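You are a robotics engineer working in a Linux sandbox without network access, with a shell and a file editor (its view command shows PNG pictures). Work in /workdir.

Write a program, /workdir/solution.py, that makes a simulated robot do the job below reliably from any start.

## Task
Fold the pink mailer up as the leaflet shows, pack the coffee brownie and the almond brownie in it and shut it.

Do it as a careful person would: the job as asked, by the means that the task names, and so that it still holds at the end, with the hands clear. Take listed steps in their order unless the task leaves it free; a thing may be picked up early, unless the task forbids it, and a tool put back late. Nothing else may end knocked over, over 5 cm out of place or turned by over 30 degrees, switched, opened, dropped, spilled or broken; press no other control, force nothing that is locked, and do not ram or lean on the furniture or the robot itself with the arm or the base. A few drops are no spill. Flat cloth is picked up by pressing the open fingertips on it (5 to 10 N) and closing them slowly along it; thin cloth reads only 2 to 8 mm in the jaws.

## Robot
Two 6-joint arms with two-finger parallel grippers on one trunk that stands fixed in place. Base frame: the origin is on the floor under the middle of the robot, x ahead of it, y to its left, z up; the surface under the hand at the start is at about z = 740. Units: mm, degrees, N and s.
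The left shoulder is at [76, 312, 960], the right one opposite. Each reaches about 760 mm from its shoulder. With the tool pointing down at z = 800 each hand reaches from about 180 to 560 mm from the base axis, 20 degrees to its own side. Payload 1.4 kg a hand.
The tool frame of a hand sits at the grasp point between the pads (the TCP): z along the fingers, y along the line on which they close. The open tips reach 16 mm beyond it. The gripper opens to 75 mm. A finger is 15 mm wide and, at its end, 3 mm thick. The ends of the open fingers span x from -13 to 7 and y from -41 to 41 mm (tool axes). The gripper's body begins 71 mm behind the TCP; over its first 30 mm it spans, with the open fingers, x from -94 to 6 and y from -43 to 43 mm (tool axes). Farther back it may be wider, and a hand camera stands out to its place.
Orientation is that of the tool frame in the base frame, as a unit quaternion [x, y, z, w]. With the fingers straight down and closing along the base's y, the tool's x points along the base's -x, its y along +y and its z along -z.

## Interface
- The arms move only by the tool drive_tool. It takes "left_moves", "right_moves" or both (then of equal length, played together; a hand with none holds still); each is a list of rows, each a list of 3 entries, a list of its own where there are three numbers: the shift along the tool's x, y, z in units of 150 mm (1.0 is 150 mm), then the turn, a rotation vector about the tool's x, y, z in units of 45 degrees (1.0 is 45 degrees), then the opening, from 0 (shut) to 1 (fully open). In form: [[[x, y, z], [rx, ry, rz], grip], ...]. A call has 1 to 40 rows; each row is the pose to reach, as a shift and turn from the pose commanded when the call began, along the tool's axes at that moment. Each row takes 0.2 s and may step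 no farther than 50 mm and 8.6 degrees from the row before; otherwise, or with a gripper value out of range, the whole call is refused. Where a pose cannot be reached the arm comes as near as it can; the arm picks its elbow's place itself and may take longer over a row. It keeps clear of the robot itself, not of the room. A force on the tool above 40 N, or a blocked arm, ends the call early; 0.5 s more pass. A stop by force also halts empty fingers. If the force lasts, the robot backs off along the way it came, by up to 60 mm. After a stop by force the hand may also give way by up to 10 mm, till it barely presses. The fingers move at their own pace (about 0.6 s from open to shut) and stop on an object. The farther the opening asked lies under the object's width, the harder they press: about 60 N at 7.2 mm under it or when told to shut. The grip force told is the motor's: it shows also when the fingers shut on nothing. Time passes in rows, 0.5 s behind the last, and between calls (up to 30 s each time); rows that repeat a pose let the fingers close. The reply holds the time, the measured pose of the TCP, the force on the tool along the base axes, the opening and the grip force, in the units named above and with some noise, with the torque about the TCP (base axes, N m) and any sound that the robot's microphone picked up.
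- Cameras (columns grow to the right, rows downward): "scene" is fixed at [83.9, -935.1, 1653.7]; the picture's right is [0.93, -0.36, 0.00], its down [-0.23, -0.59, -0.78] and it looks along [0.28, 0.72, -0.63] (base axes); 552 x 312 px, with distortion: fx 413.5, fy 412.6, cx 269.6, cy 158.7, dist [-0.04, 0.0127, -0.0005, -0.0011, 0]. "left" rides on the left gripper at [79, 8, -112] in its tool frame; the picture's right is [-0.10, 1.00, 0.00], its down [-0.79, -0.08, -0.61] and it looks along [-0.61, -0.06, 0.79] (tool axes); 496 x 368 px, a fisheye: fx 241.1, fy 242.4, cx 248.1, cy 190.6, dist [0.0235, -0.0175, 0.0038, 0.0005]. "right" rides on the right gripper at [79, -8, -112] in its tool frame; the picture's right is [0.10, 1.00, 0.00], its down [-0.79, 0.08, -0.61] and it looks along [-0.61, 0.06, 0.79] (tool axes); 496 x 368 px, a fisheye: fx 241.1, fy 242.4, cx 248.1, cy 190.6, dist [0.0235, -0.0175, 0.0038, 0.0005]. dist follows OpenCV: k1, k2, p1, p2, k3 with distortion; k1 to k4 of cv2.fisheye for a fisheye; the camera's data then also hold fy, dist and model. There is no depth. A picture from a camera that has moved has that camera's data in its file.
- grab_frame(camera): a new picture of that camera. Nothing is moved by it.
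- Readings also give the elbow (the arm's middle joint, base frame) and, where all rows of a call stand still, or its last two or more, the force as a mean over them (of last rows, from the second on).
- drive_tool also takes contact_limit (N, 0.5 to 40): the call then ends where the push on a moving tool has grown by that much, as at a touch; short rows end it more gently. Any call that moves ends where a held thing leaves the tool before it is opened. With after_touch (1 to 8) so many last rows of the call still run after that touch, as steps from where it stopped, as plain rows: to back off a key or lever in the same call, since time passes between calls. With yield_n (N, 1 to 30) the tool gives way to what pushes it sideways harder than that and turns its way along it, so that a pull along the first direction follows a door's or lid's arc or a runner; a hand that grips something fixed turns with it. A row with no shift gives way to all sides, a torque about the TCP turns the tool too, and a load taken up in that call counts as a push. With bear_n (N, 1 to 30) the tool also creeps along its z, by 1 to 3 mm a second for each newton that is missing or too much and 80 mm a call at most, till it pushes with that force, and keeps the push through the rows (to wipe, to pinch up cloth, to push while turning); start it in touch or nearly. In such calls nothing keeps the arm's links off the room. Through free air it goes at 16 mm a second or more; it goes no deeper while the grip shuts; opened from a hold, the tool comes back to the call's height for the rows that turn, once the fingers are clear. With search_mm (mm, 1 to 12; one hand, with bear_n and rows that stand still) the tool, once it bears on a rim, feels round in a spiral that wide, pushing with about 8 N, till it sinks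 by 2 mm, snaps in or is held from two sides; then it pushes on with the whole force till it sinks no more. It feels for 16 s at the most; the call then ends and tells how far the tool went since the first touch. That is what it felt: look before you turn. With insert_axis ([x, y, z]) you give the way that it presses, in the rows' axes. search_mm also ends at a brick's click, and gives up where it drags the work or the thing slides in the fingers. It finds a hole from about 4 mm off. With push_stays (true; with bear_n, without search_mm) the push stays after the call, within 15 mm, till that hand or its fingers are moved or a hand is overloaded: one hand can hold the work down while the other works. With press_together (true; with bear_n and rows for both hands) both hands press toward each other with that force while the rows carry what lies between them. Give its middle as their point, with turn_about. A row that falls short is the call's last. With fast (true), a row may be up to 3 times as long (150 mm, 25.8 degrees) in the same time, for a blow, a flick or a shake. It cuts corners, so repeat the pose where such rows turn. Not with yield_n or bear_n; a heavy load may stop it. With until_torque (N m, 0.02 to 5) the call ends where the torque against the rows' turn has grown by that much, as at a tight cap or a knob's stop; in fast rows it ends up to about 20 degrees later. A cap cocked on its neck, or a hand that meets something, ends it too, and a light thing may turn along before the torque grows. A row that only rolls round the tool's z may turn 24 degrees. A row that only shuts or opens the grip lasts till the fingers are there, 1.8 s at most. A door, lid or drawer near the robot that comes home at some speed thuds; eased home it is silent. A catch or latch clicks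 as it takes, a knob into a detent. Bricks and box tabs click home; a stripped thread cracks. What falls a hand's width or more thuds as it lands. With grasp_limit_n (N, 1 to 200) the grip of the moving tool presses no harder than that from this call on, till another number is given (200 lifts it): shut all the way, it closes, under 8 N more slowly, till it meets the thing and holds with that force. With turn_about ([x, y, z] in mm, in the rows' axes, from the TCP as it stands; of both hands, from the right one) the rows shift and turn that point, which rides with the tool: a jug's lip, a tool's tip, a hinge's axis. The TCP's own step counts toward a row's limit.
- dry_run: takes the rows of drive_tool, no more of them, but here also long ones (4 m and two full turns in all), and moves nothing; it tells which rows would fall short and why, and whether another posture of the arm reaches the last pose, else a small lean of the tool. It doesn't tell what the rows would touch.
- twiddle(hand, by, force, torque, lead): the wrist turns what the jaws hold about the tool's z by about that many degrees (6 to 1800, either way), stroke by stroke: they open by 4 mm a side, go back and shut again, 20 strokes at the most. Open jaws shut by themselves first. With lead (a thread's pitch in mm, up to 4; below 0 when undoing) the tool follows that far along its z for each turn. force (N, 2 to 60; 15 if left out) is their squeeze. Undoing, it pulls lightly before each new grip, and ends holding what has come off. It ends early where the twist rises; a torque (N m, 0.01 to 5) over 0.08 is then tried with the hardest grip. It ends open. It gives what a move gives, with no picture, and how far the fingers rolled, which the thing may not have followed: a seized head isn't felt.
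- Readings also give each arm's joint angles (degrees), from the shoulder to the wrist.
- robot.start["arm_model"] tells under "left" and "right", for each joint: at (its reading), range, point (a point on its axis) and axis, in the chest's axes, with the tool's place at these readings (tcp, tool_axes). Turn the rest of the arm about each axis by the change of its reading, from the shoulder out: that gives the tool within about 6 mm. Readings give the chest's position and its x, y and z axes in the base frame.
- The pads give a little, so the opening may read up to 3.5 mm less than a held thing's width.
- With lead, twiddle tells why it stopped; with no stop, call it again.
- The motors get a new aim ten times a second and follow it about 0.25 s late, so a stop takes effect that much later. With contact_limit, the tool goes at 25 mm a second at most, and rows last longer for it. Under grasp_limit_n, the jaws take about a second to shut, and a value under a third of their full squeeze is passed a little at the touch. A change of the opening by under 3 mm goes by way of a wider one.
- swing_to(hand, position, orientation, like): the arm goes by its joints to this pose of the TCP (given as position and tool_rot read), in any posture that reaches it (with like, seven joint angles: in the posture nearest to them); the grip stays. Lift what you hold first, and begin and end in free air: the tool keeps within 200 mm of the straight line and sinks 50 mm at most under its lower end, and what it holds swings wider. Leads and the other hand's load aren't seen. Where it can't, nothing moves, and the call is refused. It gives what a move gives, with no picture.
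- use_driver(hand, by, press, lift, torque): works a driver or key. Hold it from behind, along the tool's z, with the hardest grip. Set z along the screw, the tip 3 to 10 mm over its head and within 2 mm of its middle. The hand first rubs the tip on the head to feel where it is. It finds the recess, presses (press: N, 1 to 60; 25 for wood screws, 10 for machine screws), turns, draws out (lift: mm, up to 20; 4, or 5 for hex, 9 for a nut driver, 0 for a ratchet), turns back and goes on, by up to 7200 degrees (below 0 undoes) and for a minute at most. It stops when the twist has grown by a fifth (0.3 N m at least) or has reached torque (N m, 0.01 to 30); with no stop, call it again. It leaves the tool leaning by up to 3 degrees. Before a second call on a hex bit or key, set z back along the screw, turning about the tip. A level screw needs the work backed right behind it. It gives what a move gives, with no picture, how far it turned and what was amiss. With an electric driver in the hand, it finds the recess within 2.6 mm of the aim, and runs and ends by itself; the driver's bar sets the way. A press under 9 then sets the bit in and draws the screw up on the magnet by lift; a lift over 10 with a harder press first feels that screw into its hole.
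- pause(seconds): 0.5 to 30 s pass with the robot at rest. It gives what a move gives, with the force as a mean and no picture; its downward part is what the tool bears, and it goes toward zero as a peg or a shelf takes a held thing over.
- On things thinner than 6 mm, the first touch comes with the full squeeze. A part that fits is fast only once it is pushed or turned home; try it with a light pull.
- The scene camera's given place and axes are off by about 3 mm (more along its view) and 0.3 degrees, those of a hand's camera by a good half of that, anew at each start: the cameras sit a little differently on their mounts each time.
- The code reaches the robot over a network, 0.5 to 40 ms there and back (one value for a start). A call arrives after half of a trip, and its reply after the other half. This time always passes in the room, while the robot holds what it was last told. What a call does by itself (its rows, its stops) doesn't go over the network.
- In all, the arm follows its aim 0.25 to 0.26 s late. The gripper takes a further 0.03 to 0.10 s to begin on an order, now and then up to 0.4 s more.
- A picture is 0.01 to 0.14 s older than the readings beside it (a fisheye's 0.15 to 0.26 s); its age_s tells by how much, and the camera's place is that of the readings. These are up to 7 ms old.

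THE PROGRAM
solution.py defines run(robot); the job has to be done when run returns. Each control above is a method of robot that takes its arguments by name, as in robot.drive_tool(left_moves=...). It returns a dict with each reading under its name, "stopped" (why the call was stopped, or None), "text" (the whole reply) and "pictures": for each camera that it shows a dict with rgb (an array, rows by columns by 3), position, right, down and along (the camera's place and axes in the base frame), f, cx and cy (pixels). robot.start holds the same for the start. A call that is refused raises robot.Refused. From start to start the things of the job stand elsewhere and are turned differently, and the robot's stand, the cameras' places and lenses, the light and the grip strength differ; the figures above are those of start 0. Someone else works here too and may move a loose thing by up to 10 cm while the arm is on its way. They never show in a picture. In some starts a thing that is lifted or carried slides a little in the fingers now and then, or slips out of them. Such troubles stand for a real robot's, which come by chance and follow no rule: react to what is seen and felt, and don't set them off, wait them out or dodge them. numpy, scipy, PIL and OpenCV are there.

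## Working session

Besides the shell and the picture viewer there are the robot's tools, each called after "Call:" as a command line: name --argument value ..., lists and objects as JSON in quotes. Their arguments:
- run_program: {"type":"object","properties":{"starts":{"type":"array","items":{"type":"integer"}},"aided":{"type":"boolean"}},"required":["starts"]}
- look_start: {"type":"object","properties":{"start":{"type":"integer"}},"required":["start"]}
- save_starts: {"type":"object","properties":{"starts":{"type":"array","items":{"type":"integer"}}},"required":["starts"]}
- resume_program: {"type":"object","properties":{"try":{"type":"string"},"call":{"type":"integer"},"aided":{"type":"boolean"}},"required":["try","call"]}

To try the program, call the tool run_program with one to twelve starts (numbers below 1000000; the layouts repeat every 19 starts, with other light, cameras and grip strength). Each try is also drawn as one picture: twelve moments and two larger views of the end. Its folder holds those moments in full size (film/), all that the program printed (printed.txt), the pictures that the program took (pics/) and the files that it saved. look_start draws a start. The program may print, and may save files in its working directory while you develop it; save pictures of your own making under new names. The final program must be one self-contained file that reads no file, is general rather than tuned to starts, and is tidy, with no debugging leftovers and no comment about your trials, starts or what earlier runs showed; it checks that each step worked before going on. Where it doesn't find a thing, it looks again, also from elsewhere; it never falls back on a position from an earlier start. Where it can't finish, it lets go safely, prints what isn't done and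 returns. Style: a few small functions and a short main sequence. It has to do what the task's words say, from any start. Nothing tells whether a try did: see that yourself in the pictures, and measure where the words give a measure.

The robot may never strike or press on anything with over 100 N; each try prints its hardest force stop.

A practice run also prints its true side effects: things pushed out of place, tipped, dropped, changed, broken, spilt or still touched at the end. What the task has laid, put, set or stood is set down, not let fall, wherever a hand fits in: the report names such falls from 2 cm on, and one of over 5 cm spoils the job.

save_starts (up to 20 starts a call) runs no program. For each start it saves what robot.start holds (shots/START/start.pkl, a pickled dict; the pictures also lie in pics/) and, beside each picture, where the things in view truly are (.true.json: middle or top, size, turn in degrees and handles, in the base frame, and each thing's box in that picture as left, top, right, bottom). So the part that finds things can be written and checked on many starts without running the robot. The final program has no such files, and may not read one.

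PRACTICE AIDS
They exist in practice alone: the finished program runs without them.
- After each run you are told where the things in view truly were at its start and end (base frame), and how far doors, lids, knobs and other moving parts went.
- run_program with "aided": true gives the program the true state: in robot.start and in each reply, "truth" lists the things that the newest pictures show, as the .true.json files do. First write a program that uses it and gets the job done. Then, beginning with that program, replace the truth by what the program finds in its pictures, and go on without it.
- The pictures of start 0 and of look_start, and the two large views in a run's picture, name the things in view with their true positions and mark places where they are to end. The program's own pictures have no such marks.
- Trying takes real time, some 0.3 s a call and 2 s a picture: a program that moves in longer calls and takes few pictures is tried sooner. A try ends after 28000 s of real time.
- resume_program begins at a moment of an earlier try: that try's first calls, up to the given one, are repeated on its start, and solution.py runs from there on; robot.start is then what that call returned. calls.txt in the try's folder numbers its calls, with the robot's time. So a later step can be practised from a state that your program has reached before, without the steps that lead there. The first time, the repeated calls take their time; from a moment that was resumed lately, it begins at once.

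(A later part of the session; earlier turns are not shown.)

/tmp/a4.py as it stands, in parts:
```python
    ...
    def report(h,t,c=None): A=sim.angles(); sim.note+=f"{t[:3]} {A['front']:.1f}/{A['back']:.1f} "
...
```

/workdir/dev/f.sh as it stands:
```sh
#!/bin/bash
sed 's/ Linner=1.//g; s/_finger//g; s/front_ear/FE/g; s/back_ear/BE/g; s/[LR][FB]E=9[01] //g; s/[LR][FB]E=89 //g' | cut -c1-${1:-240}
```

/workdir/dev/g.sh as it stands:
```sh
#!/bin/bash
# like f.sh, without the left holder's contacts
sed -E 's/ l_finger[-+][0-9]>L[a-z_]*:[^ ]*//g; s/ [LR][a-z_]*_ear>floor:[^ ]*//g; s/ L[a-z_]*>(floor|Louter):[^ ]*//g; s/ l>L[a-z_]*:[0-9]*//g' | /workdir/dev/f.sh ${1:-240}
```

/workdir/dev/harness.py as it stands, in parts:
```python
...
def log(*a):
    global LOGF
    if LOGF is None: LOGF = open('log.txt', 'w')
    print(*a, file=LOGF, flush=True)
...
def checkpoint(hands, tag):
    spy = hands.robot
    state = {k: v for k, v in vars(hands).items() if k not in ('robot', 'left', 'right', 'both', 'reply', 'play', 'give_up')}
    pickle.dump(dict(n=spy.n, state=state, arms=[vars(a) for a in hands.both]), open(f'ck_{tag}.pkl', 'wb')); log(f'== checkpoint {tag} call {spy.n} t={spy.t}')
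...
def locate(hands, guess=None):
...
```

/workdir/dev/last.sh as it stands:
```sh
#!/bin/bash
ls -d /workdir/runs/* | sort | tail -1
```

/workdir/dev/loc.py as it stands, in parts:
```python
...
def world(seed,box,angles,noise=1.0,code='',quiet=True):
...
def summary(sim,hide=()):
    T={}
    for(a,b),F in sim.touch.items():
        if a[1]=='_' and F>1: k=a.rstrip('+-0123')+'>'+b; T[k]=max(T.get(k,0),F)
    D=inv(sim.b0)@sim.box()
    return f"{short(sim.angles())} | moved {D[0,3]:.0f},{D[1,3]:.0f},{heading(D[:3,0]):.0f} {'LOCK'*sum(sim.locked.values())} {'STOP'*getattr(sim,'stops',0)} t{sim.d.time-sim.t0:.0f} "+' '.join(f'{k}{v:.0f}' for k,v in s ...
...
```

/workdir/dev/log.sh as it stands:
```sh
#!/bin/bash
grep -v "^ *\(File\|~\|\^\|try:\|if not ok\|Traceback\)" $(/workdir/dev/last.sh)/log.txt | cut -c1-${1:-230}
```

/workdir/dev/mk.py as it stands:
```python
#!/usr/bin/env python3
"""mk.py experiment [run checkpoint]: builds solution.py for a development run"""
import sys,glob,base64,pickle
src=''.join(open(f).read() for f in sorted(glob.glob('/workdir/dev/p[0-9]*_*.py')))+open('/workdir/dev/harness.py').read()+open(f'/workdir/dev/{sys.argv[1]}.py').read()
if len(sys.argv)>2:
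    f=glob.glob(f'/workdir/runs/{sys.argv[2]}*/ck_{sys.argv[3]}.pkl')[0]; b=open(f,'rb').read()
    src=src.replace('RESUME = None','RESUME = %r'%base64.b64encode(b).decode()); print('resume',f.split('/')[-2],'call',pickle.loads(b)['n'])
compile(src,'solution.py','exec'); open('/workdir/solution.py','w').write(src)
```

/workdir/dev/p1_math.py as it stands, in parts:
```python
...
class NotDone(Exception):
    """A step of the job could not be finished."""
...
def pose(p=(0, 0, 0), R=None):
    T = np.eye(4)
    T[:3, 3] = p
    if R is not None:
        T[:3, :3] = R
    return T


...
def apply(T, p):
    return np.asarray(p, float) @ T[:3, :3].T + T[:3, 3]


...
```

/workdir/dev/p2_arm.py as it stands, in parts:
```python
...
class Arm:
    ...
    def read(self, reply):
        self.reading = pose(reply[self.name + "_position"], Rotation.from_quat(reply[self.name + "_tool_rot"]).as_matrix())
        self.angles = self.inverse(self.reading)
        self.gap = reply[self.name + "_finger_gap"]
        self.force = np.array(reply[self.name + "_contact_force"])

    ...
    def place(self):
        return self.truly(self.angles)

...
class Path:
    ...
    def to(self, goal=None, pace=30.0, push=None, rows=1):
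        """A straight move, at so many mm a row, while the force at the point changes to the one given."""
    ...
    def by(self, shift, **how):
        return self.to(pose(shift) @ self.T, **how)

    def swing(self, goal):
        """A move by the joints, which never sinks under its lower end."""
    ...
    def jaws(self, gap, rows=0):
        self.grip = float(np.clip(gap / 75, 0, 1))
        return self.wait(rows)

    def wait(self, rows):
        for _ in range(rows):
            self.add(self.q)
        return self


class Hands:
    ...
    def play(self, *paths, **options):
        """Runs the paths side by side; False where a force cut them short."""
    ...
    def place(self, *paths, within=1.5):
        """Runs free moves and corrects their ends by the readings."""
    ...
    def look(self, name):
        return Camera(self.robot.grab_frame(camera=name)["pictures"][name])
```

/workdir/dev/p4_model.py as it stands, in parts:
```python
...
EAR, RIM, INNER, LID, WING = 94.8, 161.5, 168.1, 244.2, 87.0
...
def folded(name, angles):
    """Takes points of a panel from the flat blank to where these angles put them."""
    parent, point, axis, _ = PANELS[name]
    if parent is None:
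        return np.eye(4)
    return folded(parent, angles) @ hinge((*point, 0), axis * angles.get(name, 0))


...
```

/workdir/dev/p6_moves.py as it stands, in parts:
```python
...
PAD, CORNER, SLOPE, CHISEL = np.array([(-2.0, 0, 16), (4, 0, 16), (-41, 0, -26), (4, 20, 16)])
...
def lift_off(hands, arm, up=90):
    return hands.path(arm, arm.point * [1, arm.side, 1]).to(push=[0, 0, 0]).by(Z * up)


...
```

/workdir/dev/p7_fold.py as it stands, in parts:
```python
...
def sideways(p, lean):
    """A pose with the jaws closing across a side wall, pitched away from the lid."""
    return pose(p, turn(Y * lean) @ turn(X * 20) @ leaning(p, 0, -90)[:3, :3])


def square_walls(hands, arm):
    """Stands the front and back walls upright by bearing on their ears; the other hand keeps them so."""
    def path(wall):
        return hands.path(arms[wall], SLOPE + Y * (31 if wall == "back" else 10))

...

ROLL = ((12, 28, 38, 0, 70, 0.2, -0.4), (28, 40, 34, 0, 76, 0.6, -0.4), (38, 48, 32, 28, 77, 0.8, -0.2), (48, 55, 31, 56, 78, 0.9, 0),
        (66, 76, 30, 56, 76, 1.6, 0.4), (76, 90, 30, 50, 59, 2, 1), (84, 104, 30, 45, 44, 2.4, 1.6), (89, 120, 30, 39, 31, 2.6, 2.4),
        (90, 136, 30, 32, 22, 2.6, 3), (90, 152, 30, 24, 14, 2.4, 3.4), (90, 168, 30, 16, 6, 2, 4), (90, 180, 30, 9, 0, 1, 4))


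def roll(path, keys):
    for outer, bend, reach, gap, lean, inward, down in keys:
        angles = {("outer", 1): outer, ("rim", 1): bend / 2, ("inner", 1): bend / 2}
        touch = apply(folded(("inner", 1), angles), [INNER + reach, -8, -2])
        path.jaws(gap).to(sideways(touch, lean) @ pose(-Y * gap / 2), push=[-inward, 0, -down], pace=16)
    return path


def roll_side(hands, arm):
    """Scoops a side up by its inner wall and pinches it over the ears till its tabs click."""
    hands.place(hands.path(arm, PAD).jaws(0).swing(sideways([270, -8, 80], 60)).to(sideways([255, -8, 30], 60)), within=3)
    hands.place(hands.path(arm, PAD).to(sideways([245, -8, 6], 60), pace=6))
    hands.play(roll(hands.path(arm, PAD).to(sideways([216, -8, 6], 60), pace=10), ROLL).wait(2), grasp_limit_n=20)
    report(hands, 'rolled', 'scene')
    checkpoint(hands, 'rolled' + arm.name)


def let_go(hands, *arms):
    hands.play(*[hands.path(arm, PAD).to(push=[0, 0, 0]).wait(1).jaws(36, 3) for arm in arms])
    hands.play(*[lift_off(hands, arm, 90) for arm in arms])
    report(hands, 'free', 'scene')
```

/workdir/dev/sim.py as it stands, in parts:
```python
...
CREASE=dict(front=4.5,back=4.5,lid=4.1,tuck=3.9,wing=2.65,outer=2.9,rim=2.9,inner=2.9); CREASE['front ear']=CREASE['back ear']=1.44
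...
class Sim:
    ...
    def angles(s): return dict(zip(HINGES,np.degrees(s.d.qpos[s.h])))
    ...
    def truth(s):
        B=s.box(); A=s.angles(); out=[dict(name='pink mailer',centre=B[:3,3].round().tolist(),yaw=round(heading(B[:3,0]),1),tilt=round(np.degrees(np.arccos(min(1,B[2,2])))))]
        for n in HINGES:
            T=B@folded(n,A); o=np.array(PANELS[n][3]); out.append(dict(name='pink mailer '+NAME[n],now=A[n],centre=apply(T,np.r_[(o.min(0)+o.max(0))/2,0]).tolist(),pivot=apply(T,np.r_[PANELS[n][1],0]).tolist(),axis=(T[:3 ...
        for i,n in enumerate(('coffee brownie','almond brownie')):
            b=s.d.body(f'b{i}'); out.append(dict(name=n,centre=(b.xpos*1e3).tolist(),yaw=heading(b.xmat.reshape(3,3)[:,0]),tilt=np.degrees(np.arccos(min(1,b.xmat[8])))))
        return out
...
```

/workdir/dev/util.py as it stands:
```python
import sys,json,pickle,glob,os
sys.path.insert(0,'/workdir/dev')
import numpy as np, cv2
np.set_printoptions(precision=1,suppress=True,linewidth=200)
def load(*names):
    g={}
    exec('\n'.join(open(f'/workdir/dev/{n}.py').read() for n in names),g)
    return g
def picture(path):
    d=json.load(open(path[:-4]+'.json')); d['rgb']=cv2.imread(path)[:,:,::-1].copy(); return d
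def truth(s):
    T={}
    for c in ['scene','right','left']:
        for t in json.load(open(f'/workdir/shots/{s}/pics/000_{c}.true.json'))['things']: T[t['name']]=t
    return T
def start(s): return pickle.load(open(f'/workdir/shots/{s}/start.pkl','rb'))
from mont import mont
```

```bash
cd /workdir; dev/log.sh 260
```

```text
  located 437.1 -2.7 -88.9 F=64 Lbe=80 Lfe=91 Liw=16 Rbe=80 Rfe=88 Riw=17 box=437,-3,-89,0
#205 landed: B=54 F=66 Lid=-11 | l tip(-102,73,64) off(-2,4,-3) F(-1,-2,-4) g62/0N | r tip(96,-57,67) off(0,4,0) F(0,-1,-5) g0/8N
#207 squared: B=92 F=92 Lbe=71 Rfe=83 | l tip(-106,30,59) off(-6,2,1) F(3,-1,-13) g62/0N | r tip(99,-29,60) off(5,-1,2) F(-3,3,-14) g0/8N
#210 pressed:  | l tip(-105,-4,58) off(-5,-1,1) F(2,1,-22) g48/1N | r tip(169,-25,107) off(6,3,0) F(-2,0,-1) g0/8N
    {'front wall': 92.2, 'back wall': 92.2, 'right outer wall': -0.0, 'right wall top': 0.7, 'right inner wall': None}
== checkpoint square call 210 t=438.4
#217 rolled: B=89 Lbe=81 Lfe=98 Rbe=90 Rfe=90 Riw=115 Row=90 Rwt=65 box=438,-3,-89,0 | r tip(94,-3,34) off(0,4,1) F(-1,-1,-4) g9/9N
== checkpoint rolledright call 217 t=455.2
    {'front wall': 91.4, 'back wall': 88.6, 'right outer wall': 90.2, 'right wall top': 64.7, 'right inner wall': 115.1}
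#221 eased 52: B=86 F=90 Riw=87 Row=84 Rwt=46 | r tip(83,-12,39) off(2,-3,-4) F(-2,0,-1) g39/2N
    {'front wall': 89.7, 'back wall': 86.5, 'right outer wall': 84.1, 'right wall top': 45.5, 'right inner wall': 87.4}
#223 again: Riw=119 Row=90 Rwt=60 box=437,-3,-89,0 | r tip(94,-11,29) off(-2,-5,-4) F(0,0,-2) g9/3N
    {'front wall': 89.9, 'back wall': 86.4, 'right outer wall': 90.4, 'right wall top': 59.6, 'right inner wall': 119.3}
#226 eased 56: B=84 Lfe=100 Riw=90 Row=85 Rwt=44 | r tip(83,-16,37) off(2,-6,-6) F(-2,0,-1) g39/2N
    {'front wall': 88.7, 'back wall': 84.5, 'right outer wall': 85.1, 'right wall top': 43.8, 'right inner wall': 90.5}
#228 again: Riw=121 Row=90 Rwt=58 | r tip(95,-14,28) off(-2,-8,-6) F(0,0,-2) g9/30N
    {'front wall': 88.9, 'back wall': 84.4, 'right outer wall': 90.4, 'right wall top': 58.4, 'right inner wall': 121.1}
#231 eased 60: Riw=93 Row=86 Rwt=43 | r tip(83,-17,37) off(1,-8,-7) F(-2,0,-1) g38/2N
    {'front wall': 88.8, 'back wall': 83.6, 'right outer wall': 86.0, 'right wall top': 42.8, 'right inner wall': 92.9}
#233 again: Riw=122 Row=90 Rwt=56 | r tip(93,-15,27) off(-3,-8,-6) F(0,0,-2) g12/1N
    {'front wall': 89.1, 'back wall': 83.5, 'right outer wall': 90.4, 'right wall top': 56.4, 'right inner wall': 121.6}
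#236 eased 50: B=89 F=92 Riw=92 Row=86 Rwt=43 box=437,-2,-89,0 | r tip(83,-17,37) off(2,-7,-7) F(-2,0,-1) g39/2N
    {'front wall': 91.5, 'back wall': 88.8, 'right outer wall': 85.5, 'right wall top': 43.3, 'right inner wall': 91.8}
#238 again: Riw=123 Row=90 Rwt=54 | r tip(94,-16,27) off(-2,-9,-6) F(0,1,-2) g10/9N
    {'front wall': 91.4, 'back wall': 89.0, 'right outer wall': 90.5, 'right wall top': 53.7, 'right inner wall': 123.3}
#240 pinched: Rwt=57 | r tip(95,-15,27) off(-1,-8,-7) F(0,0,-2) g8/43N
    {'front wall': 91.4, 'back wall': 89.0, 'right outer wall': 90.5, 'right wall top': 57.0, 'right inner wall': 122.4}
== checkpoint pinched call 240 t=481.6
#243 free: Rbe=86 Rfe=88 Riw=71 Row=51 Rwt=33 | l tip(-101,-3,59) off(-1,0,1) F(1,0,-21) g50/0N | r tip(91,0,131) off(-5,7,7) F(0,0,-2) g36/0N
  located 437.3 -2.4 -88.9 B=77 F=75 Lfe=91 Rbe=80
    {'front wall': 75.4, 'back wall': 76.7, 'right outer wall': 50.9, 'right wall top': 32.6, 'right inner wall': 70.8}
== checkpoint sideR call 245 t=487.8
wall 139 sim 487.8
```

```bash
cd /workdir/dev
sed -i "s/^CREASE=dict(\(.*\)inner=2.9)/CREASE=dict(\1inner=1.3)/" sim.py
cat > /tmp/a5.py <<'EOF'
import sys; sys.path.insert(0,'/workdir/dev')
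from loc import *
import sim as S
code='''
def step(hands):
    arm=hands.right; square_walls(hands,arm); hands.play(hands.path(hands.left,SLOPE).jaws(57,3))
    hands.place(hands.path(arm, PAD).jaws(0).swing(sideways([270, -8, 80], 60)).to(sideways([255, -8, 30], 60)), within=3)
    hands.place(hands.path(arm, PAD).to(sideways([245, -8, 6], 60), pace=6))
    hands.play(hands.path(arm, PAD).to(sideways([216, -8, 6], 60), pace=10)); out=[]
    for k in ROLL:
        hands.play(roll(hands.path(arm,PAD),[k]).wait(1),grasp_limit_n=20); A=sim.angles(); out.append('%d,%d,%d'%tuple(A[n,1] for n in('outer','rim','inner')))
    print(' '.join(out), round(A['front']),round(A['back']))
'''
print('7,7,31 19,11,38 41,9,35 53,9,38 79,9,36 90,13,41 90,35,51 90,51,58 57,63 68,81 71,98 71,110')
for k in ((2.9,2.9,1.3),(2.9,4.4,1.45),(2.9,5.8,2.9),(2.9,2.9,0.9)):
    S.CREASE.update(zip(('outer','rim','inner'),k)); print(k,end=' ')
    sim,G,hands=world(0,(436,-2,-90),{'back':56,'inner':16,'front':65,'front ear':89,'back ear':80},code=code); G['step'](hands)
EOF
python3 /tmp/a5.py
```

```text
7,7,31 19,11,38 41,9,35 53,9,38 79,9,36 90,13,41 90,35,51 90,51,58 57,63 68,81 71,98 71,110
(2.9, 2.9, 1.3) 14,4,23 26,12,37 31,16,51 35,17,63 67,14,59 87,14,59 90,22,73 90,25,92 90,26,107 90,26,122 90,38,125 90,56,121 89 89
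(2.9, 4.4, 1.45) 15,0,23 27,7,40 34,10,51 39,10,64 68,11,61 88,11,60 90,15,78 90,17,97 90,18,113 90,18,128 90,35,127 90,53,123 89 89
(2.9, 5.8, 2.9) 18,0,15 37,2,17 50,3,18 61,4,20 86,5,21 90,16,39 90,22,62 90,26,81 90,29,96 90,29,113 90,30,128 90,51,123 89 89
(2.9, 2.9, 0.9) 11,2,30 21,9,51 21,13,70 8,17,119 6,19,139 0,14,125 0,8,73 0,8,73 0,8,73 0,8,73 0,8,73 0,8,73 88 89
```

```bash
cd /workdir/dev; sed -i 's/^for k in (.*/for k in ((2.9,2.9,2.1),(2.9,2.9,1.75),(4.4,4.4,2.9),(2.9,2.2,1.45),(4.4,2.9,2.1)):/' /tmp/a5.py; python3 /tmp/a5.py
```

```text
7,7,31 19,11,38 41,9,35 53,9,38 79,9,36 90,13,41 90,35,51 90,51,58 57,63 68,81 71,98 71,110
(2.9, 2.9, 2.1) 15,5,17 27,16,29 35,21,36 41,25,43 70,23,41 90,22,38 90,38,49 90,50,61 90,55,74 90,57,90 90,58,107 90,63,115 89 89
(2.9, 2.9, 1.75) 14,5,19 28,14,30 35,19,39 40,22,50 69,19,49 89,17,47 90,31,59 90,39,74 90,43,88 90,46,102 90,46,117 90,57,120 89 88
(4.4, 4.4, 2.9) 15,4,18 27,14,29 38,17,34 46,21,39 68,21,43 89,19,40 90,33,51 90,42,65 90,46,80 90,47,97 90,47,114 90,55,120 89 89
(2.9, 2.2, 1.45) 13,7,21 25,18,32 30,24,44 34,26,55 68,21,51 87,22,49 90,35,58 90,45,70 90,50,82 90,54,96 89,56,110 90,60,118 89 88
(4.4, 2.9, 2.1) 12,8,20 22,20,33 29,26,42 34,31,49 64,27,47 84,29,47 90,40,52 90,50,63 90,55,75 90,57,90 89,59,106 90,64,114 89 89
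```

```bash
cd /workdir/dev; sed -i "s/^CREASE=dict(\(.*\)inner=1.3)/CREASE=dict(\1inner=2.1)/" sim.py
python3 - <<'EOF'
s=open('p7_fold.py').read()
a=s.index('ROLL = '); b=s.index('def roll(')
s=s[:a]+'''ROLL = ((12, 28, 38, 0, 70, 0.2, -0.4), (28, 40, 34, 0, 76, 0.6, -0.4), (38, 48, 32, 28, 77, 0.8, -0.2), (48, 55, 31, 56, 78, 0.9, 0),
        (66, 76, 30, 56, 76, 1.6, 0.4), (76, 90, 30, 50, 59, 2, 1), (84, 104, 30, 45, 46, 2.4, 1.6), (89, 122, 30, 41, 41, 2.6, 3),
        (90, 142, 30, 37, 38, 2.6, 9), (90, 146, 30, 33, 34, 2.6, 20), (90, 156, 30, 25, 24, 2, 20), (90, 168, 30, 17, 12, 1, 20), (90, 180, 30, 9, 0, 0, 20))


'''+s[b:]
s=s.replace('("rim", 1): bend / 2, ("inner", 1): bend / 2}','("rim", 1): min(90, 0.6 * bend), ("inner", 1): bend - min(90, 0.6 * bend)}')
open('p7_fold.py','w').write(s)
EOF
sed -i 's/^for k in (.*/for k in ((2.9,2.9,2.1),(2.9,2.9,1.45)):/; s/print(.7,7.*//' /tmp/a5.py; sed -i "s/print(' '.join(out), round(A\['front'\]),round(A\['back'\]))/print(' '.join(out[5:]), round(A['front']),round(A['back']), sim.locked, sim.said())/" /tmp/a5.py; python3 /tmp/a5.py | ./g.sh 400
```

```text
(2.9, 2.9, 2.1) 90,23,39 90,39,49 90,52,64 87,56,88 88,66,82 89,84,73 89,88,80 90,89,90 89 88 {1: True, -1: False} RFE>Router:0.5@97,-3,21 RFE>Rrim:9.6@96,-60,62 RBE>Router:0.8@97,4,23 RBE>Rrim:9.2@96,60,62 r+2>Rinner:1.0@90,3,49 r+3>Rinner:7.0@90,-19,61
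(2.9, 2.9, 1.45) 89,15,54 90,24,69 90,29,92 88,31,112 88,41,107 88,57,101 89,63,105 90,60,118 90 88 {1: False, -1: False} r+0>floor:11.1@87,-28,1 RFE>Router:10.0@96,-42,61 RFE>Rinner:12.5@93,-46,61 RBE>Router:14.4@96,42,61 RBE>Rinner:16.3@93,44,38 r-2>Router:3.9@99,8,63 r+0>Rinner:9.3@90,-29,4
```

```bash
cd /workdir/dev; cat > e18.py <<'EOF'
STEP = 1
def need(ok):
    if not ok: raise NotDone('step failed')
def now(hands): log('   ', [hands.robot.fresh.get(k, {}).get('now') for k in ('front wall', 'back wall', 'right outer wall', 'right wall top', 'right inner wall')])
def experiment(hands):
    L, R = hands.both; arm = R
    hands.place(hands.path(arm, PAD).jaws(0).swing(sideways([270, -8, 80], 60)).to(sideways([255, -8, 30], 60)), within=3)
    hands.place(hands.path(arm, PAD).to(sideways([245, -8, 6], 60), pace=6))
    hands.play(roll(hands.path(arm, PAD).to(sideways([216, -8, 6], 60), pace=10), ROLL[:7]).wait(1), grasp_limit_n=20); report(hands, 'mid', 'scene'); now(hands)
    checkpoint(hands, 'mid')
    for k in ROLL[7:]:
        hands.play(roll(hands.path(R, PAD), [k]).wait(1)); report(hands, str(k[:2]), 'scene'); now(hands)
    hands.look('right')
    checkpoint(hands, 'pinched')
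    let_go(hands, R); hands.play(lift_off(hands, L)); locate(hands); now(hands)
    checkpoint(hands, 'sideR')
EOF
cd ..; python3 dev/mk.py e18 027 square
```

```text
resume 027_start17 call 210
```

Call:
resume_program --try "027_start17" --call 210 --aided true

```text
start 17: the program ran to its end; ended at 470 s after 26 calls; force stops 0; side effects: none; picture: runs/028_start17/film.png
truly, at the start (base frame, mm): pink mailer middle [384.0, -31.0, 741.0], turned -90.0 degrees; coffee brownie middle [540.0, 257.0, 750.0], turned 69.0 degrees; pink mailer inside top [388.0, -31.0, 743.0], turned -90.0 degrees; almond brownie middle [364.0, -406.0, 750.0], turned -140.0 degrees; pink mailer right front ear middle [293.0, -154.0, 741.0], turned to -0.0 degrees (shut 90.0, open 0.0); pink mailer right outer wall middle [385.0, -161.0, 741.0], turned to 0.0 degrees (shut 90.0, open 0.0); pink mailer right wall top middle [385.0, -196.0, 741.0], turned to 0.0 degrees (shut 90.0, open 0.0); pink mailer right inner wall middle [385.0, -231.0, 741.0], turned to 0.0 degrees (shut 90.0, open 0.0); pink mailer front wall middle [291.0, -32.0, 741.0], turned to 0.0 degrees (shut 90.0, open 0.0); pink mailer right back ear middle [476.0, -153.0, 741.0], turned to 0.0 degrees (shut 90.0, open 0.0); pink mailer back wall middle [477.0, -31.0, 741.0], turned to -0.0 degrees (shut 90.0, open 0.0); pink mailer left front ear middle [291.0, 90.0, 741.0], turned to -0.0 degrees (shut 90.0, open 0.0); pink mailer left outer wall middle [383.0, 99.0, 741.0], turned to 0.0 degrees (shut 90.0, open 0.0); pink mailer right lid wing middle [570.0, -141.0, 741.0], turned to 0.0 degrees (shut 90.0, open 0.0); pink mailer left inner wall middle [382.0, 168.0, 741.0],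 turned to 0.0 degrees (shut 90.0, open 0.0); pink mailer lid middle [568.0, -30.0, 741.0], turned to -0.0 degrees (shut 90.0, open 0.0)
truly, at the end (base frame, mm): pink mailer middle [437.0, -4.0, 741.0], turned -89.0 degrees; coffee brownie middle [540.0, 257.0, 750.0], turned 69.0 degrees; pink mailer inside top [441.0, -3.0, 743.0], turned -89.0 degrees; almond brownie middle [364.0, -406.0, 750.0], turned -140.0 degrees; pink mailer right inner wall middle [440.0, -116.0, 812.0], turned to 72.8 degrees (shut 90.0, open 0.0); pink mailer right wall top middle [440.0, -142.0, 794.0], turned to 27.8 degrees (shut 90.0, open 0.0); pink mailer right front ear middle [397.0, -100.0, 778.0], turned to 87.9 degrees (shut 90.0, open 0.0); pink mailer right lid wing middle [540.0, -112.0, 858.0], turned to 1.1 degrees (shut 90.0, open 0.0); pink mailer lid middle [538.0, -2.0, 857.0], turned to -11.1 degrees (shut 90.0, open 0.0); pink mailer left lid wing middle [536.0, 109.0, 858.0], turned to 0.0 degrees (shut 90.0, open 0.0); pink mailer right back ear middle [481.0, -102.0, 777.0], turned to 79.7 degrees (shut 90.0, open 0.0); pink mailer right outer wall middle [440.0, -122.0, 766.0], turned to 50.7 degrees (shut 90.0, open 0.0); pink mailer left front ear middle [393.0, 90.0, 778.0], turned to 90.9 degrees (shut 90.0, open 0.0); pink mailer left back ear middle [478.0, 98.0, 777.0], turned to 77.2 degrees (shut 90.0, open 0.0); pink mailer front wall middle [368.0, -5.0, 772.0], turned to 75.4 degrees (shut 90.0, open 0.0); pink mailer back wall middle [506.0, -2.0, 772.0], turned to 76.7 degrees (shut 90.0, open 0.0)
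truly, parts that move: pink mailer right front ear turns from 90 (shut) to 0 (open) degrees: -0 at the start, -0 to 90.2 on the way, 87.9 at the end; pink mailer right outer wall turns from 90 (shut) to 0 (open) degrees: 0 at the start, 0 to 90.5 on the way, 50.7 at the end; pink mailer right wall top turns from 90 (shut) to 0 (open) degrees: 0 at the start, 0 to 54.3 on the way, 27.8 at the end; pink mailer right inner wall turns from 90 (shut) to 0 (open) degrees: 0 at the start, 0 to 130.5 on the way, 72.8 at the end; pink mailer front wall turns from 90 (shut) to 0 (open) degrees: 0 at the start, 0 to 92.2 on the way, 75.4 at the end; pink mailer right back ear turns from 90 (shut) to 0 (open) degrees: 0 at the start, 0 to 90.1 on the way, 79.7 at the end; pink mailer back wall turns from 90 (shut) to 0 (open) degrees: -0 at the start, -0 to 92.2 on the way, 76.7 at the end; pink mailer left front ear turns from 90 (shut) to 0 (open) degrees: -0 at the start, -0 to 97.8 on the way, 90.9 at the end
```

```bash
cd /workdir; dev/log.sh 260
```

```text
#217 mid: B=88 F=92 Lbe=80 Lfe=98 Lid=-11 Rbe=90 Rfe=90 Riw=58 Row=90 Rwt=27 box=437,-3,-89,0 | r tip(85,-4,58) off(0,4,10) F(-5,1,-6) g45/1N
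    [91.9, 88.4, 90.4, 27.0, 58.4]
== checkpoint mid call 217 t=453.3
#219 (89, 122): Riw=76 Rwt=34 | r tip(84,-3,47) off(2,5,8) F(-6,1,-7) g44/2N
    [91.8, 88.4, 90.4, 34.5, 76.1]
#221 (90, 142): Riw=109 | r tip(87,-4,28) off(1,4,-2) F(-2,-1,-7) g37/4N
    [91.5, 88.5, 90.1, 35.4, 109.4]
  #222 STOPPED stopped in row 5 (right hand): the held thing left the tool; the commanded pose is now the measured one
#224 (90, 146): Lbe=78 Lfe=95 Riw=123 Rwt=30 | r tip(91,-12,18) off(5,-4,-12) F(-1,-1,-15) g33/8N
    [91.3, 88.6, 89.0, 30.0, 123.2]
#226 (90, 156): Riw=130 | r tip(93,-14,16) off(4,-6,-16) F(0,-2,-12) g26/6N
    [91.5, 88.6, 90.2, 31.1, 130.5]
#228 (90, 168): Riw=128 Rwt=41 | r tip(95,-14,14) off(3,-7,-19) F(1,-2,-11) g18/6N
    [91.5, 88.6, 90.5, 41.0, 128.1]
#230 (90, 180): Riw=124 Rwt=54 | r tip(97,-15,13) off(3,-7,-21) F(1,-2,-10) g10/9N
    [91.4, 88.7, 90.5, 54.1, 123.5]
== checkpoint pinched call 231 t=462.4
#234 free: Rbe=86 Rfe=88 Riw=73 Row=51 Rwt=28 box=437,-4,-89,0 | l tip(-101,-3,59) off(-1,0,1) F(1,0,-21) g47/0N | r tip(92,3,136) off(-2,11,13) F(0,0,-4) g36/0N
  located 437.3 -3.7 -88.9 B=77 F=75 Lfe=91 Rbe=80
    [75.4, 76.7, 50.7, 27.8, 72.8]
== checkpoint sideR call 236 t=469.6
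wall 54 sim 469.6
```

```bash
cd /workdir/dev; sed -i "s/^CREASE=dict(\(.*\)inner=2.1)/CREASE=dict(\1inner=1.5)/" sim.py
python3 - <<'EOF'
s=open('p7_fold.py').read()
a=s.index('ROLL = '); b=s.index('def roll_side(')
s=s[:a]+'''ROLL = ((12, 7, 28, 34, 0, 70, 0.2, -0.4), (26, 12, 36, 28, 0, 76, 0.7, -0.4), (36, 14, 44, 24, 24, 77, 1, -0.2), (48, 15, 50, 22, 48, 78, 1.3, 0),
        (68, 18, 56, 21, 48, 74, 2, 0.6), (82, 24, 66, 20, 48, 62, 2.6, 1.6), (89, 34, 80, 19, 46, 58, 3, 3),
        (90, 60, 63, 18, 46, 57, 3, 12), (90, 90, 35, 18, 43, 55, 3, 22), (90, 90, 45, 18, 32, 45, 3, 22), (90, 90, 56, 18, 24, 34, 2.5, 22),
        (90, 90, 68, 19, 18, 22, 2, 22), (90, 90, 80, 20, 12, 10, 1.5, 22), (90, 90, 92, 21, 7, -2, 1, 22))


def roll(path, keys):
    for outer, rim, inner, reach, gap, lean, inward, down in keys:
        touch = apply(folded(("inner", 1), {("outer", 1): outer, ("rim", 1): rim, ("inner", 1): inner}), [INNER + reach, -8, -2])
        path.jaws(gap).to(sideways(touch, lean) @ pose(-Y * gap / 2), push=[-inward, 0, -down], pace=16)
    return path


'''+s[b:]
open('p7_fold.py','w').write(s)
EOF
sed -i 's/^for k in (.*/for k in ((2.9,2.9,2.0),(2.9,2.9,1.5),(2.9,2.9,1.2),(4.4,4.4,1.8)):/' /tmp/a5.py;  sed -i "s/out\[5:\]/out[3:]/" /tmp/a5.py; python3 /tmp/a5.py | ./g.sh 400
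```

```text
(2.9, 2.9, 2.0) 44,27,46 67,25,43 89,18,38 90,25,45 88,60,64 87,83,43 89,90,46 90,89,57 89,90,70 89,90,81 90,89,90 89 88 {1: True, -1: False} RFE>Router:6.5@96,-43,61 RFE>Rrim:12.3@93,-60,62 RFE>Rinner:4.6@93,-35,4 RBE>Router:7.6@96,44,61 RBE>Rrim:11.8@93,60,62 RBE>Rinner:5.1@93,35,5 r-1>Router:20.9@99,-28,63 r+0>Rinner:18.3@90,-10,31
(2.9, 2.9, 1.5) 41,22,58 66,18,53 88,14,51 90,21,63 84,40,88 85,49,82 87,65,74 88,82,67 89,89,70 89,90,81 90,89,90 90 88 {1: True, -1: False} RFE>Router:1.9@96,-46,61 RFE>Rrim:12.7@93,-60,62 RFE>Rinner:4.2@93,-57,4 RBE>Router:1.1@96,30,61 RBE>Rrim:10.7@93,60,62 RBE>Rinner:4.7@93,57,4 r-1>Router:10.6@99,-11,63 r-2>Router:10.8@99,-27,63 r+0>Rinner:15.4@90,-11,30 r+1>Rinner:3.2@90,-11,47
(2.9, 2.9, 1.2) 28,25,46 65,16,42 77,16,67 82,22,87 79,23,96 82,10,112 87,19,119 89,28,119 89,40,118 90,45,124 90,59,120 88 87 {1: False, -1: False} RFE>Router:18.1@96,-44,61 RFE>Rinner:17.9@93,-43,55 RBE>Router:17.4@96,47,62 RBE>Rinner:19.8@93,50,45 r-0>Router:1.8@99,-28,46 r-1>Router:16.7@99,-34,63 r+0>Rinner:19.4@91,-12,34
(4.4, 4.4, 1.8) 40,17,64 63,15,60 86,11,54 90,14,66 84,26,102 85,31,99 87,38,101 88,48,101 89,54,105 90,58,112 90,60,119 90 88 {1: False, -1: False} RFE>Router:15.4@96,-42,61 RFE>Rinner:15.8@93,-42,35 RBE>Router:18.8@96,47,61 RBE>Rinner:14.7@93,44,61 r-1>Router:20.0@99,-28,63 r+0>Rinner:17.3@90,-16,29
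```

```bash
cd /workdir/dev; 
python3 - <<'EOF'
s=open('p7_fold.py').read()
a=s.index('ROLL = '); b=s.index('def let_go(')
s=s[:a]+'''CURL = ((12, 7, 28, 34, 0, 70, 0.2, -0.4), (26, 12, 36, 29, 0, 76, 0.7, -0.4), (45, 15, 45, 26, 0, 80, 1.2, 0), (65, 18, 52, 25, 0, 80, 1.7, 0.8),
        (80, 20, 58, 25, 0, 80, 2, 1.6), (90, 22, 62, 26, 0, 80, 2.2, 2.5), (90, 60, 40, 28, 0, 76, 5, 12), (90, 90, 18, 30, 0, 74, 6, 25))
PINCH = ((66, 50, 30, 22, 52, 70, 1, 0), (80, 50, 42, 20, 48, 62, 2, 1), (90, 58, 56, 19, 46, 58, 3, 3),
         (90, 90, 35, 18, 43, 55, 3, 22), (90, 90, 45, 18, 32, 45, 3, 22), (90, 90, 56, 18, 24, 34, 2.5, 22),
         (90, 90, 68, 19, 18, 22, 2, 22), (90, 90, 80, 20, 12, 10, 1.5, 22), (90, 90, 92, 21, 7, -2, 1, 22))


def roll(path, keys):
    for outer, rim, inner, reach, gap, lean, inward, down in keys:
        touch = apply(folded(("inner", 1), {("outer", 1): outer, ("rim", 1): rim, ("inner", 1): inner}), [INNER + reach, -8, -2 - 3 * (gap == 0)])
        path.jaws(gap).to(sideways(touch, lean) @ pose(-Y * gap / 2), push=[-inward, 0, -down], pace=16)
    return path


def steps(hands, arm, path, keys):
    if not STEP:
        return hands.play(roll(path, keys).wait(2), grasp_limit_n=20)
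    for key in keys:
        hands.play(roll(path, [key]).wait(1), grasp_limit_n=20); path = hands.path(arm, PAD); report(hands, str(key[:3]), 'scene')


def crease_side(hands, arm):
    """Scoops a side up, curls it over and irons its rim down with the flank of the shut fingers."""
    hands.place(hands.path(arm, PAD).jaws(0).swing(sideways([270, -8, 80], 60)).to(sideways([255, -8, 30], 60)), within=3)
    hands.place(hands.path(arm, PAD).to(sideways([245, -8, 6], 60), pace=6))
    steps(hands, arm, hands.path(arm, PAD).to(sideways([216, -8, 6], 60), pace=10), CURL)
    hands.play(hands.path(arm, PAD).to(push=[-2, 0, -2]).by([20, 0, 25], push=[0, 0, 0], pace=12).to(sideways([175, -8, 90], 74)))
    report(hands, 'creased', 'scene')


def roll_side(hands, arm):
    """Pinches a creased side over the ears, bearing on its rim, till its tabs click."""
    hands.place(hands.path(arm, PAD).jaws(56).to(sideways([160, -8, 62], 74)), within=3)
    steps(hands, arm, hands.path(arm, PAD), PINCH)
    report(hands, 'rolled', 'scene')


'''+s[b:]
open('p7_fold.py','w').write(s)
EOF
cat > /tmp/a5.py <<'EOF'
import sys; sys.path.insert(0,'/workdir/dev')
from loc import *
import sim as S
code='''
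def step(hands):
    global report,STEP
    arm=hands.right; square_walls(hands,arm); hands.play(hands.path(hands.left,SLOPE).jaws(57,3)); out=[]; STEP=1
    def report(*a): A=sim.angles(); out.append('%d,%d,%d'%tuple(A[n,1] for n in('outer','rim','inner')))
    crease_side(hands,arm); roll_side(hands,arm); A=sim.angles()
    print(' '.join(out[2:]), round(A['front']),round(A['back']), sim.locked[1], summary(sim).split('|',1)[1])
'''
def one(k):
    S.CREASE.update(zip(('outer','rim','inner'),k))
    sim,G,hands=world(0,(436,-2,-90),{'back':56,'inner':16,'front':65,'front ear':89,'back ear':80},code=code); print(k,end=' '); G['step'](hands); sys.stdout.flush()
with mp.Pool(2) as p: p.map(one,((2.9,2.9,2.0),(2.9,2.9,1.5),(2.9,2.9,1.1),(4.4,4.4,1.8)))
EOF
python3 /tmp/a5.py | ./g.sh 400
```

```text
(2.9, 2.9, 1.5) (2.9, 2.9, 1.1) multiprocessing.pool.RemoteTraceback: 
"""
Traceback (most recent call last):
  File "/tmp/a5.py", line 14, in one
    sim,G,hands=world(0,(436,-2,-90),{'back':56,'inner':16,'front':65,'front ear':89,'back ear':80},code=code); print(k,end=' '); G['step'](hands); sys.stdout.flush()
                                                                                                                                  ~~~~~~~~~^^^^^^^
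  File "<string>", line 7, in step
NameError: name 'summary' is not defined
"""

The above exception was the direct cause of the following exception:

Traceback (most recent call last):
  File "/tmp/a5.py", line 15, in <module>
    with mp.Pool(2) as p: p.map(one,((2.9,2.9,2.0),(2.9,2.9,1.5),(2.9,2.9,1.1),(4.4,4.4,1.8)))
                          ~~~~~^^^^^^^^^^^^^^^^^^^^^^^^^^^^^^^^^^^^^^^^^^^^^^^^^^^^^^^^^^^^^^^
NameError: name 'summary' is not defined
```

```bash
cd /workdir/dev; python3 - <<'EOF'
s=open('/tmp/a5.py').read()
s=s.replace("print(' '.join(out[2:]), round(A['front']),round(A['back']), sim.locked[1], summary(sim).split('|',1)[1])","sim.note=' '.join(out[2:])+' F%d B%d'%(A['front'],A['back'])")
s=s.replace("print(k,end=' '); G['step'](hands); sys.stdout.flush()","G['step'](hands); print(k,sim.note,summary(sim).split('|',1)[1],flush=True)")
open('/tmp/a5.py','w').write(s)
EOF
python3 /tmp/a5.py | ./g.sh 400
```

```text
(2.9, 2.9, 1.5) 43,18,45 62,21,54 77,23,61 88,23,64 90,61,37 90,82,32 43,40,31 60,43,44 83,41,38 90,48,49 86,73,56 88,87,51 89,90,58 89,90,70 89,90,81 90,90,90 90,90,90 F89 B88  moved 0,2,-1 LOCK  t50 limit0 | l>LBE:14 r>RFE:14 l>LFE:14 r>Rinner:22 r>Rrim:19 r>Router:22
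(2.9, 2.9, 2.0) 44,22,36 65,26,43 83,26,44 90,34,49 90,69,27 90,85,20 43,43,22 61,49,34 85,44,26 90,54,35 87,81,46 89,90,46 89,89,58 89,90,70 89,90,81 89,90,90 89,90,90 F89 B88  moved 1,2,-1 LOCK  t50 limit0 | l>LBE:13 r>RFE:14 l>LFE:17 r>Rinner:20 r>Rrim:28 r>Router:22
(2.9, 2.9, 1.1) 35,15,62 39,19,84 25,17,94 23,18,106 16,18,113 12,18,114 8,8,58 0,11,131 0,18,130 0,20,139 0,20,153 0,18,143 0,16,132 0,8,81 0,8,81 0,8,81 0,8,81 F90 B89  moved 2,2,-1   t52 limit0 | l>LBE:15 r>RFE:27 l>LFE:17 r>Rinner:15 r>Router:7 r>floor:13
(4.4, 4.4, 1.8) 40,15,53 59,17,63 58,20,82 49,20,96 51,21,97 53,21,97 20,8,50 0,16,131 9,20,132 9,22,139 0,21,153 0,20,143 0,20,136 0,17,123 12,8,81 12,8,81 12,8,81 F90 B88  moved 5,1,-2   t52 limit0 | l>LBE:12 r>RFE:28 l>LFE:19 r>Rinner:20 r>Router:8 r>floor:11
```

```bash
cd /workdir/dev; cat > e18.py <<'EOF'
STEP = 1
def need(ok):
    if not ok: raise NotDone('step failed')
def now(hands): log('   ', [hands.robot.fresh.get(k, {}).get('now') for k in ('front wall', 'back wall', 'right outer wall', 'right wall top', 'right inner wall')])
def experiment(hands):
    L, R = hands.both; arm = R
    crease_side(hands, R); checkpoint(hands, 'creased')
    need(hands.robot.truth['right outer wall']['now'] > 35)
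    roll_side(hands, R); now(hands)
    hands.look('right')
    checkpoint(hands, 'pinched')
    let_go(hands, R); hands.play(lift_off(hands, L)); locate(hands); now(hands)
    checkpoint(hands, 'sideR')
EOF
cd ..; python3 dev/mk.py e18 027 square
```

```text
resume 027_start17 call 210
```

Call:
resume_program --try "027_start17" --call 210 --aided true

```text
start 17: the program ran to its end; ended at 484 s after 47 calls; force stops 0; side effects: none; picture: runs/029_start17/film.png
truly, at the start (base frame, mm): pink mailer middle [384.0, -31.0, 741.0], turned -90.0 degrees; coffee brownie middle [540.0, 257.0, 750.0], turned 69.0 degrees; pink mailer inside top [388.0, -31.0, 743.0], turned -90.0 degrees; almond brownie middle [364.0, -406.0, 750.0], turned -140.0 degrees; pink mailer right front ear middle [293.0, -154.0, 741.0], turned to -0.0 degrees (shut 90.0, open 0.0); pink mailer right outer wall middle [385.0, -161.0, 741.0], turned to 0.0 degrees (shut 90.0, open 0.0); pink mailer right wall top middle [385.0, -196.0, 741.0], turned to 0.0 degrees (shut 90.0, open 0.0); pink mailer right inner wall middle [385.0, -231.0, 741.0], turned to 0.0 degrees (shut 90.0, open 0.0); pink mailer front wall middle [291.0, -32.0, 741.0], turned to 0.0 degrees (shut 90.0, open 0.0); pink mailer right back ear middle [476.0, -153.0, 741.0], turned to 0.0 degrees (shut 90.0, open 0.0); pink mailer back wall middle [477.0, -31.0, 741.0], turned to -0.0 degrees (shut 90.0, open 0.0); pink mailer left front ear middle [291.0, 90.0, 741.0], turned to -0.0 degrees (shut 90.0, open 0.0); pink mailer left outer wall middle [383.0, 99.0, 741.0], turned to 0.0 degrees (shut 90.0, open 0.0); pink mailer right lid wing middle [570.0, -141.0, 741.0], turned to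 0.0 degrees (shut 90.0, open 0.0); pink mailer left inner wall middle [382.0, 168.0, 741.0], turned to 0.0 degrees (shut 90.0, open 0.0); pink mailer lid middle [568.0, -30.0, 741.0], turned to -0.0 degrees (shut 90.0, open 0.0)
truly, at the end (base frame, mm): pink mailer middle [438.0, -3.0, 741.0], turned -89.0 degrees; coffee brownie middle [540.0, 257.0, 750.0], turned 69.0 degrees; pink mailer inside top [442.0, -3.0, 743.0], turned -89.0 degrees; almond brownie middle [364.0, -406.0, 750.0], turned -140.0 degrees; pink mailer right inner wall middle [441.0, -114.0, 815.0], turned to 35.1 degrees (shut 90.0, open 0.0); pink mailer right wall top middle [441.0, -140.0, 793.0], turned to 57.6 degrees (shut 90.0, open 0.0); pink mailer right front ear middle [398.0, -100.0, 778.0], turned to 87.9 degrees (shut 90.0, open 0.0); pink mailer lid middle [539.0, 0.0, 857.0], turned to -11.2 degrees (shut 90.0, open 0.0); pink mailer left lid wing middle [537.0, 110.0, 858.0], turned to 0.0 degrees (shut 90.0, open 0.0); pink mailer right lid wing middle [542.0, -111.0, 858.0], turned to 1.1 degrees (shut 90.0, open 0.0); pink mailer right outer wall middle [441.0, -121.0, 766.0], turned to 50.4 degrees (shut 90.0, open 0.0); pink mailer right back ear middle [483.0, -101.0, 777.0], turned to 79.8 degrees (shut 90.0, open 0.0); pink mailer left front ear middle [393.0, 91.0, 778.0], turned to 91.0 degrees (shut 90.0, open 0.0); pink mailer left back ear middle [478.0, 99.0, 777.0], turned to 78.8 degrees (shut 90.0, open 0.0); pink mailer tuck flap middle [576.0, 1.0, 937.0], turned to -1.2 degrees (shut 90.0, open 0.0); pink mailer back wall middle [507.0, -1.0, 772.0], turned to 76.7 degrees (shut 90.0, open 0.0)
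truly, parts that move: pink mailer right front ear turns from 90 (shut) to 0 (open) degrees: -0 at the start, -0 to 90.1 on the way, 87.9 at the end; pink mailer right outer wall turns from 90 (shut) to 0 (open) degrees: 0 at the start, 0 to 90.4 on the way, 50.4 at the end; pink mailer right wall top turns from 90 (shut) to 0 (open) degrees: 0 at the start, 0 to 98.8 on the way, 57.6 at the end; pink mailer right inner wall turns from 90 (shut) to 0 (open) degrees: 0 at the start, 0 to 63.1 on the way, 35.1 at the end; pink mailer front wall turns from 90 (shut) to 0 (open) degrees: 0 at the start, 0 to 92.2 on the way, 91.7 at the end; pink mailer right back ear turns from 90 (shut) to 0 (open) degrees: 0 at the start, 0 to 90.1 on the way, 79.8 at the end; pink mailer back wall turns from 90 (shut) to 0 (open) degrees: -0 at the start, -0 to 92.2 on the way, 76.7 at the end; pink mailer left front ear turns from 90 (shut) to 0 (open) degrees: -0 at the start, -0 to 96.4 on the way, 91 at the end
```

```bash
cd /workdir; dev/log.sh 200
```

```text
#214 (12, 7, 28): B=92 F=92 Lbe=73 Lfe=92 Lid=-11 Rbe=80 Rfe=83 Riw=36 Row=4 Rwt=9 box=437,-3,-89,0 | r tip(197,-6,32) off(4,1,-4) F(-2,0,1) g0/8N
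#216 (26, 12, 36): B=90 Lbe=77 Lfe=96 Low=4 Riw=41 Row=14 Rwt=13 box=438,-3,-89,4 | l tip(-105,-5,59) off(-5,-2,1) F(3,1,-22) g48/2N | r tip(177,-7,55) off(4,1,-3) F(-3,1,1) g0/8N
#218 (45, 15, 45): Low=1 Rbe=86 Rfe=88 Riw=33 Row=48 Rwt=18 box=438,-3,-89,0 | r tip(144,-7,76) off(0,1,-1) F(-1,0,0) g0/8N
#220 (65, 18, 52): Rbe=88 Riw=31 Row=74 Rwt=16 | r tip(109,-7,87) off(-2,1,2) F(0,-1,-1) g0/8N
#222 (80, 20, 58): Rbe=90 Rfe=90 Row=90 Rwt=18 | r tip(85,-8,83) off(-2,-1,0) F(-1,0,-1) g0/8N
#224 (90, 22, 62): Riw=46 Rwt=33 | r tip(70,-9,76) off(-1,-1,-1) F(-2,0,-2) g0/8N
#226 (90, 60, 40): Riw=28 Rwt=64 | r tip(65,-8,65) off(1,0,-1) F(-6,0,-12) g0/8N
#228 (90, 90, 18): B=88 Riw=26 Rwt=67
#230 creased: Rfe=88 Riw=22 Row=50 Rwt=36 | l tip(-102,-3,59) off(-2,0,1) F(1,0,-21) g47/0N | r tip(179,0,92) off(7,8,2) F(-2,-1,-1) g0/7N
== checkpoint creased call 230 t=460.6
#234 (66, 50, 30): Rbe=87 Riw=28 Row=66 Rwt=48 | r tip(110,-11,59) off(-3,-3,6) F(-1,1,-1) g52/1N
#236 (80, 50, 42): Rbe=89 Rfe=90 Riw=24 Row=88 Rwt=42 | r tip(93,-9,58) off(-4,-1,7) F(-2,0,-3) g48/0N
#238 (90, 58, 56): Riw=37 Row=90 Rwt=62 | r tip(89,-8,45) off(2,0,4) F(-6,1,-5) g47/5N
#240 (90, 90, 35): Riw=35 Row=88 Rwt=98
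#242 (90, 90, 45): Riw=45
#244 (90, 90, 56): Riw=55 | r tip(93,-15,22) off(3,-7,-20) F(2,-3,-12) g30/14N
#246 (90, 90, 68): Riw=62 | r tip(94,-16,22) off(3,-8,-21) F(2,-3,-12) g23/17N
#248 (90, 90, 80):  | r tip(91,-17,22) off(-1,-9,-22) F(1,-2,-11) g22/17N
#250 (90, 90, 92):  | r tip(90,-17,21) off(-4,-9,-22) F(1,-2,-12) g23/22N
#251 rolled:  | r tip(90,-17,21) off(-4,-9,-22) F(1,-2,-12) g23/22N
    [91.2, 89.3, 89.1, 98.0, 63.1]
== checkpoint pinched call 252 t=477.0
#255 free: Rbe=86 Rfe=88 Riw=35 Rwt=58 | l tip(-102,-3,59) off(-2,0,1) F(1,0,-21) g47/0N | r tip(89,-4,135) off(-4,4,3) F(0,0,-1) g36/0N
  located 438.2 -2.6 -88.9 B=77 Lbe=79 Lfe=91 Rbe=80 Row=50
    [None, 76.7, 50.4, 57.6, 35.1]
== checkpoint sideR call 257 t=484.2
wall 112 sim 484.2
```

```bash
cd /workdir
cat dev/pics.py; ls runs/029_start17/pics | tail -5; ls runs/005_start17/pics | head -30
```

```text
#!/usr/bin/env python3
"""pics.py run scale cols n1 n2 ... [crop=l,t,r,b]: montage of the program's pictures by call number"""
import sys; sys.path.insert(0,'/workdir/dev')
from util import *
S=pickle.load(open(glob.glob(f'/workdir/runs/{sys.argv[1]}*/shots.pkl')[0],'rb')); crop=None; ims=[]
for a in sys.argv[4:]:
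    if a.startswith('crop='): crop=list(map(int,a[5:].split(',')))
for a in sys.argv[4:]:
    if a.isdigit():
        s=min(S,key=lambda s:abs(s['n']-int(a))); im=s['pic']['rgb'][:,:,::-1].copy()
        if crop and s['cam']=='scene': im=im[crop[1]:crop[3],crop[0]:crop[2]].copy()
        cv2.putText(im,str(s['n']),(3,12),0,0.4,(0,255,255),1); ims.append(im)
mont(ims,float(sys.argv[2]),int(sys.argv[3]))
299_right.png
302_scene.json
302_scene.png
304_scene.json
304_scene.png
000_left.json
000_left.png
000_right.json
000_right.png
000_scene.json
000_scene.png
007_left.json
007_left.png
013_left.json
013_left.png
017_left.json
017_left.png
022_left.json
022_left.png
026_left.json
026_left.png
030_left.json
030_left.png
037_right.json
037_right.png
042_right.json
042_right.png
046_right.json
046_right.png
049_right.json
049_right.png
053_right.json
053_right.png
057_right.json
057_right.png
```

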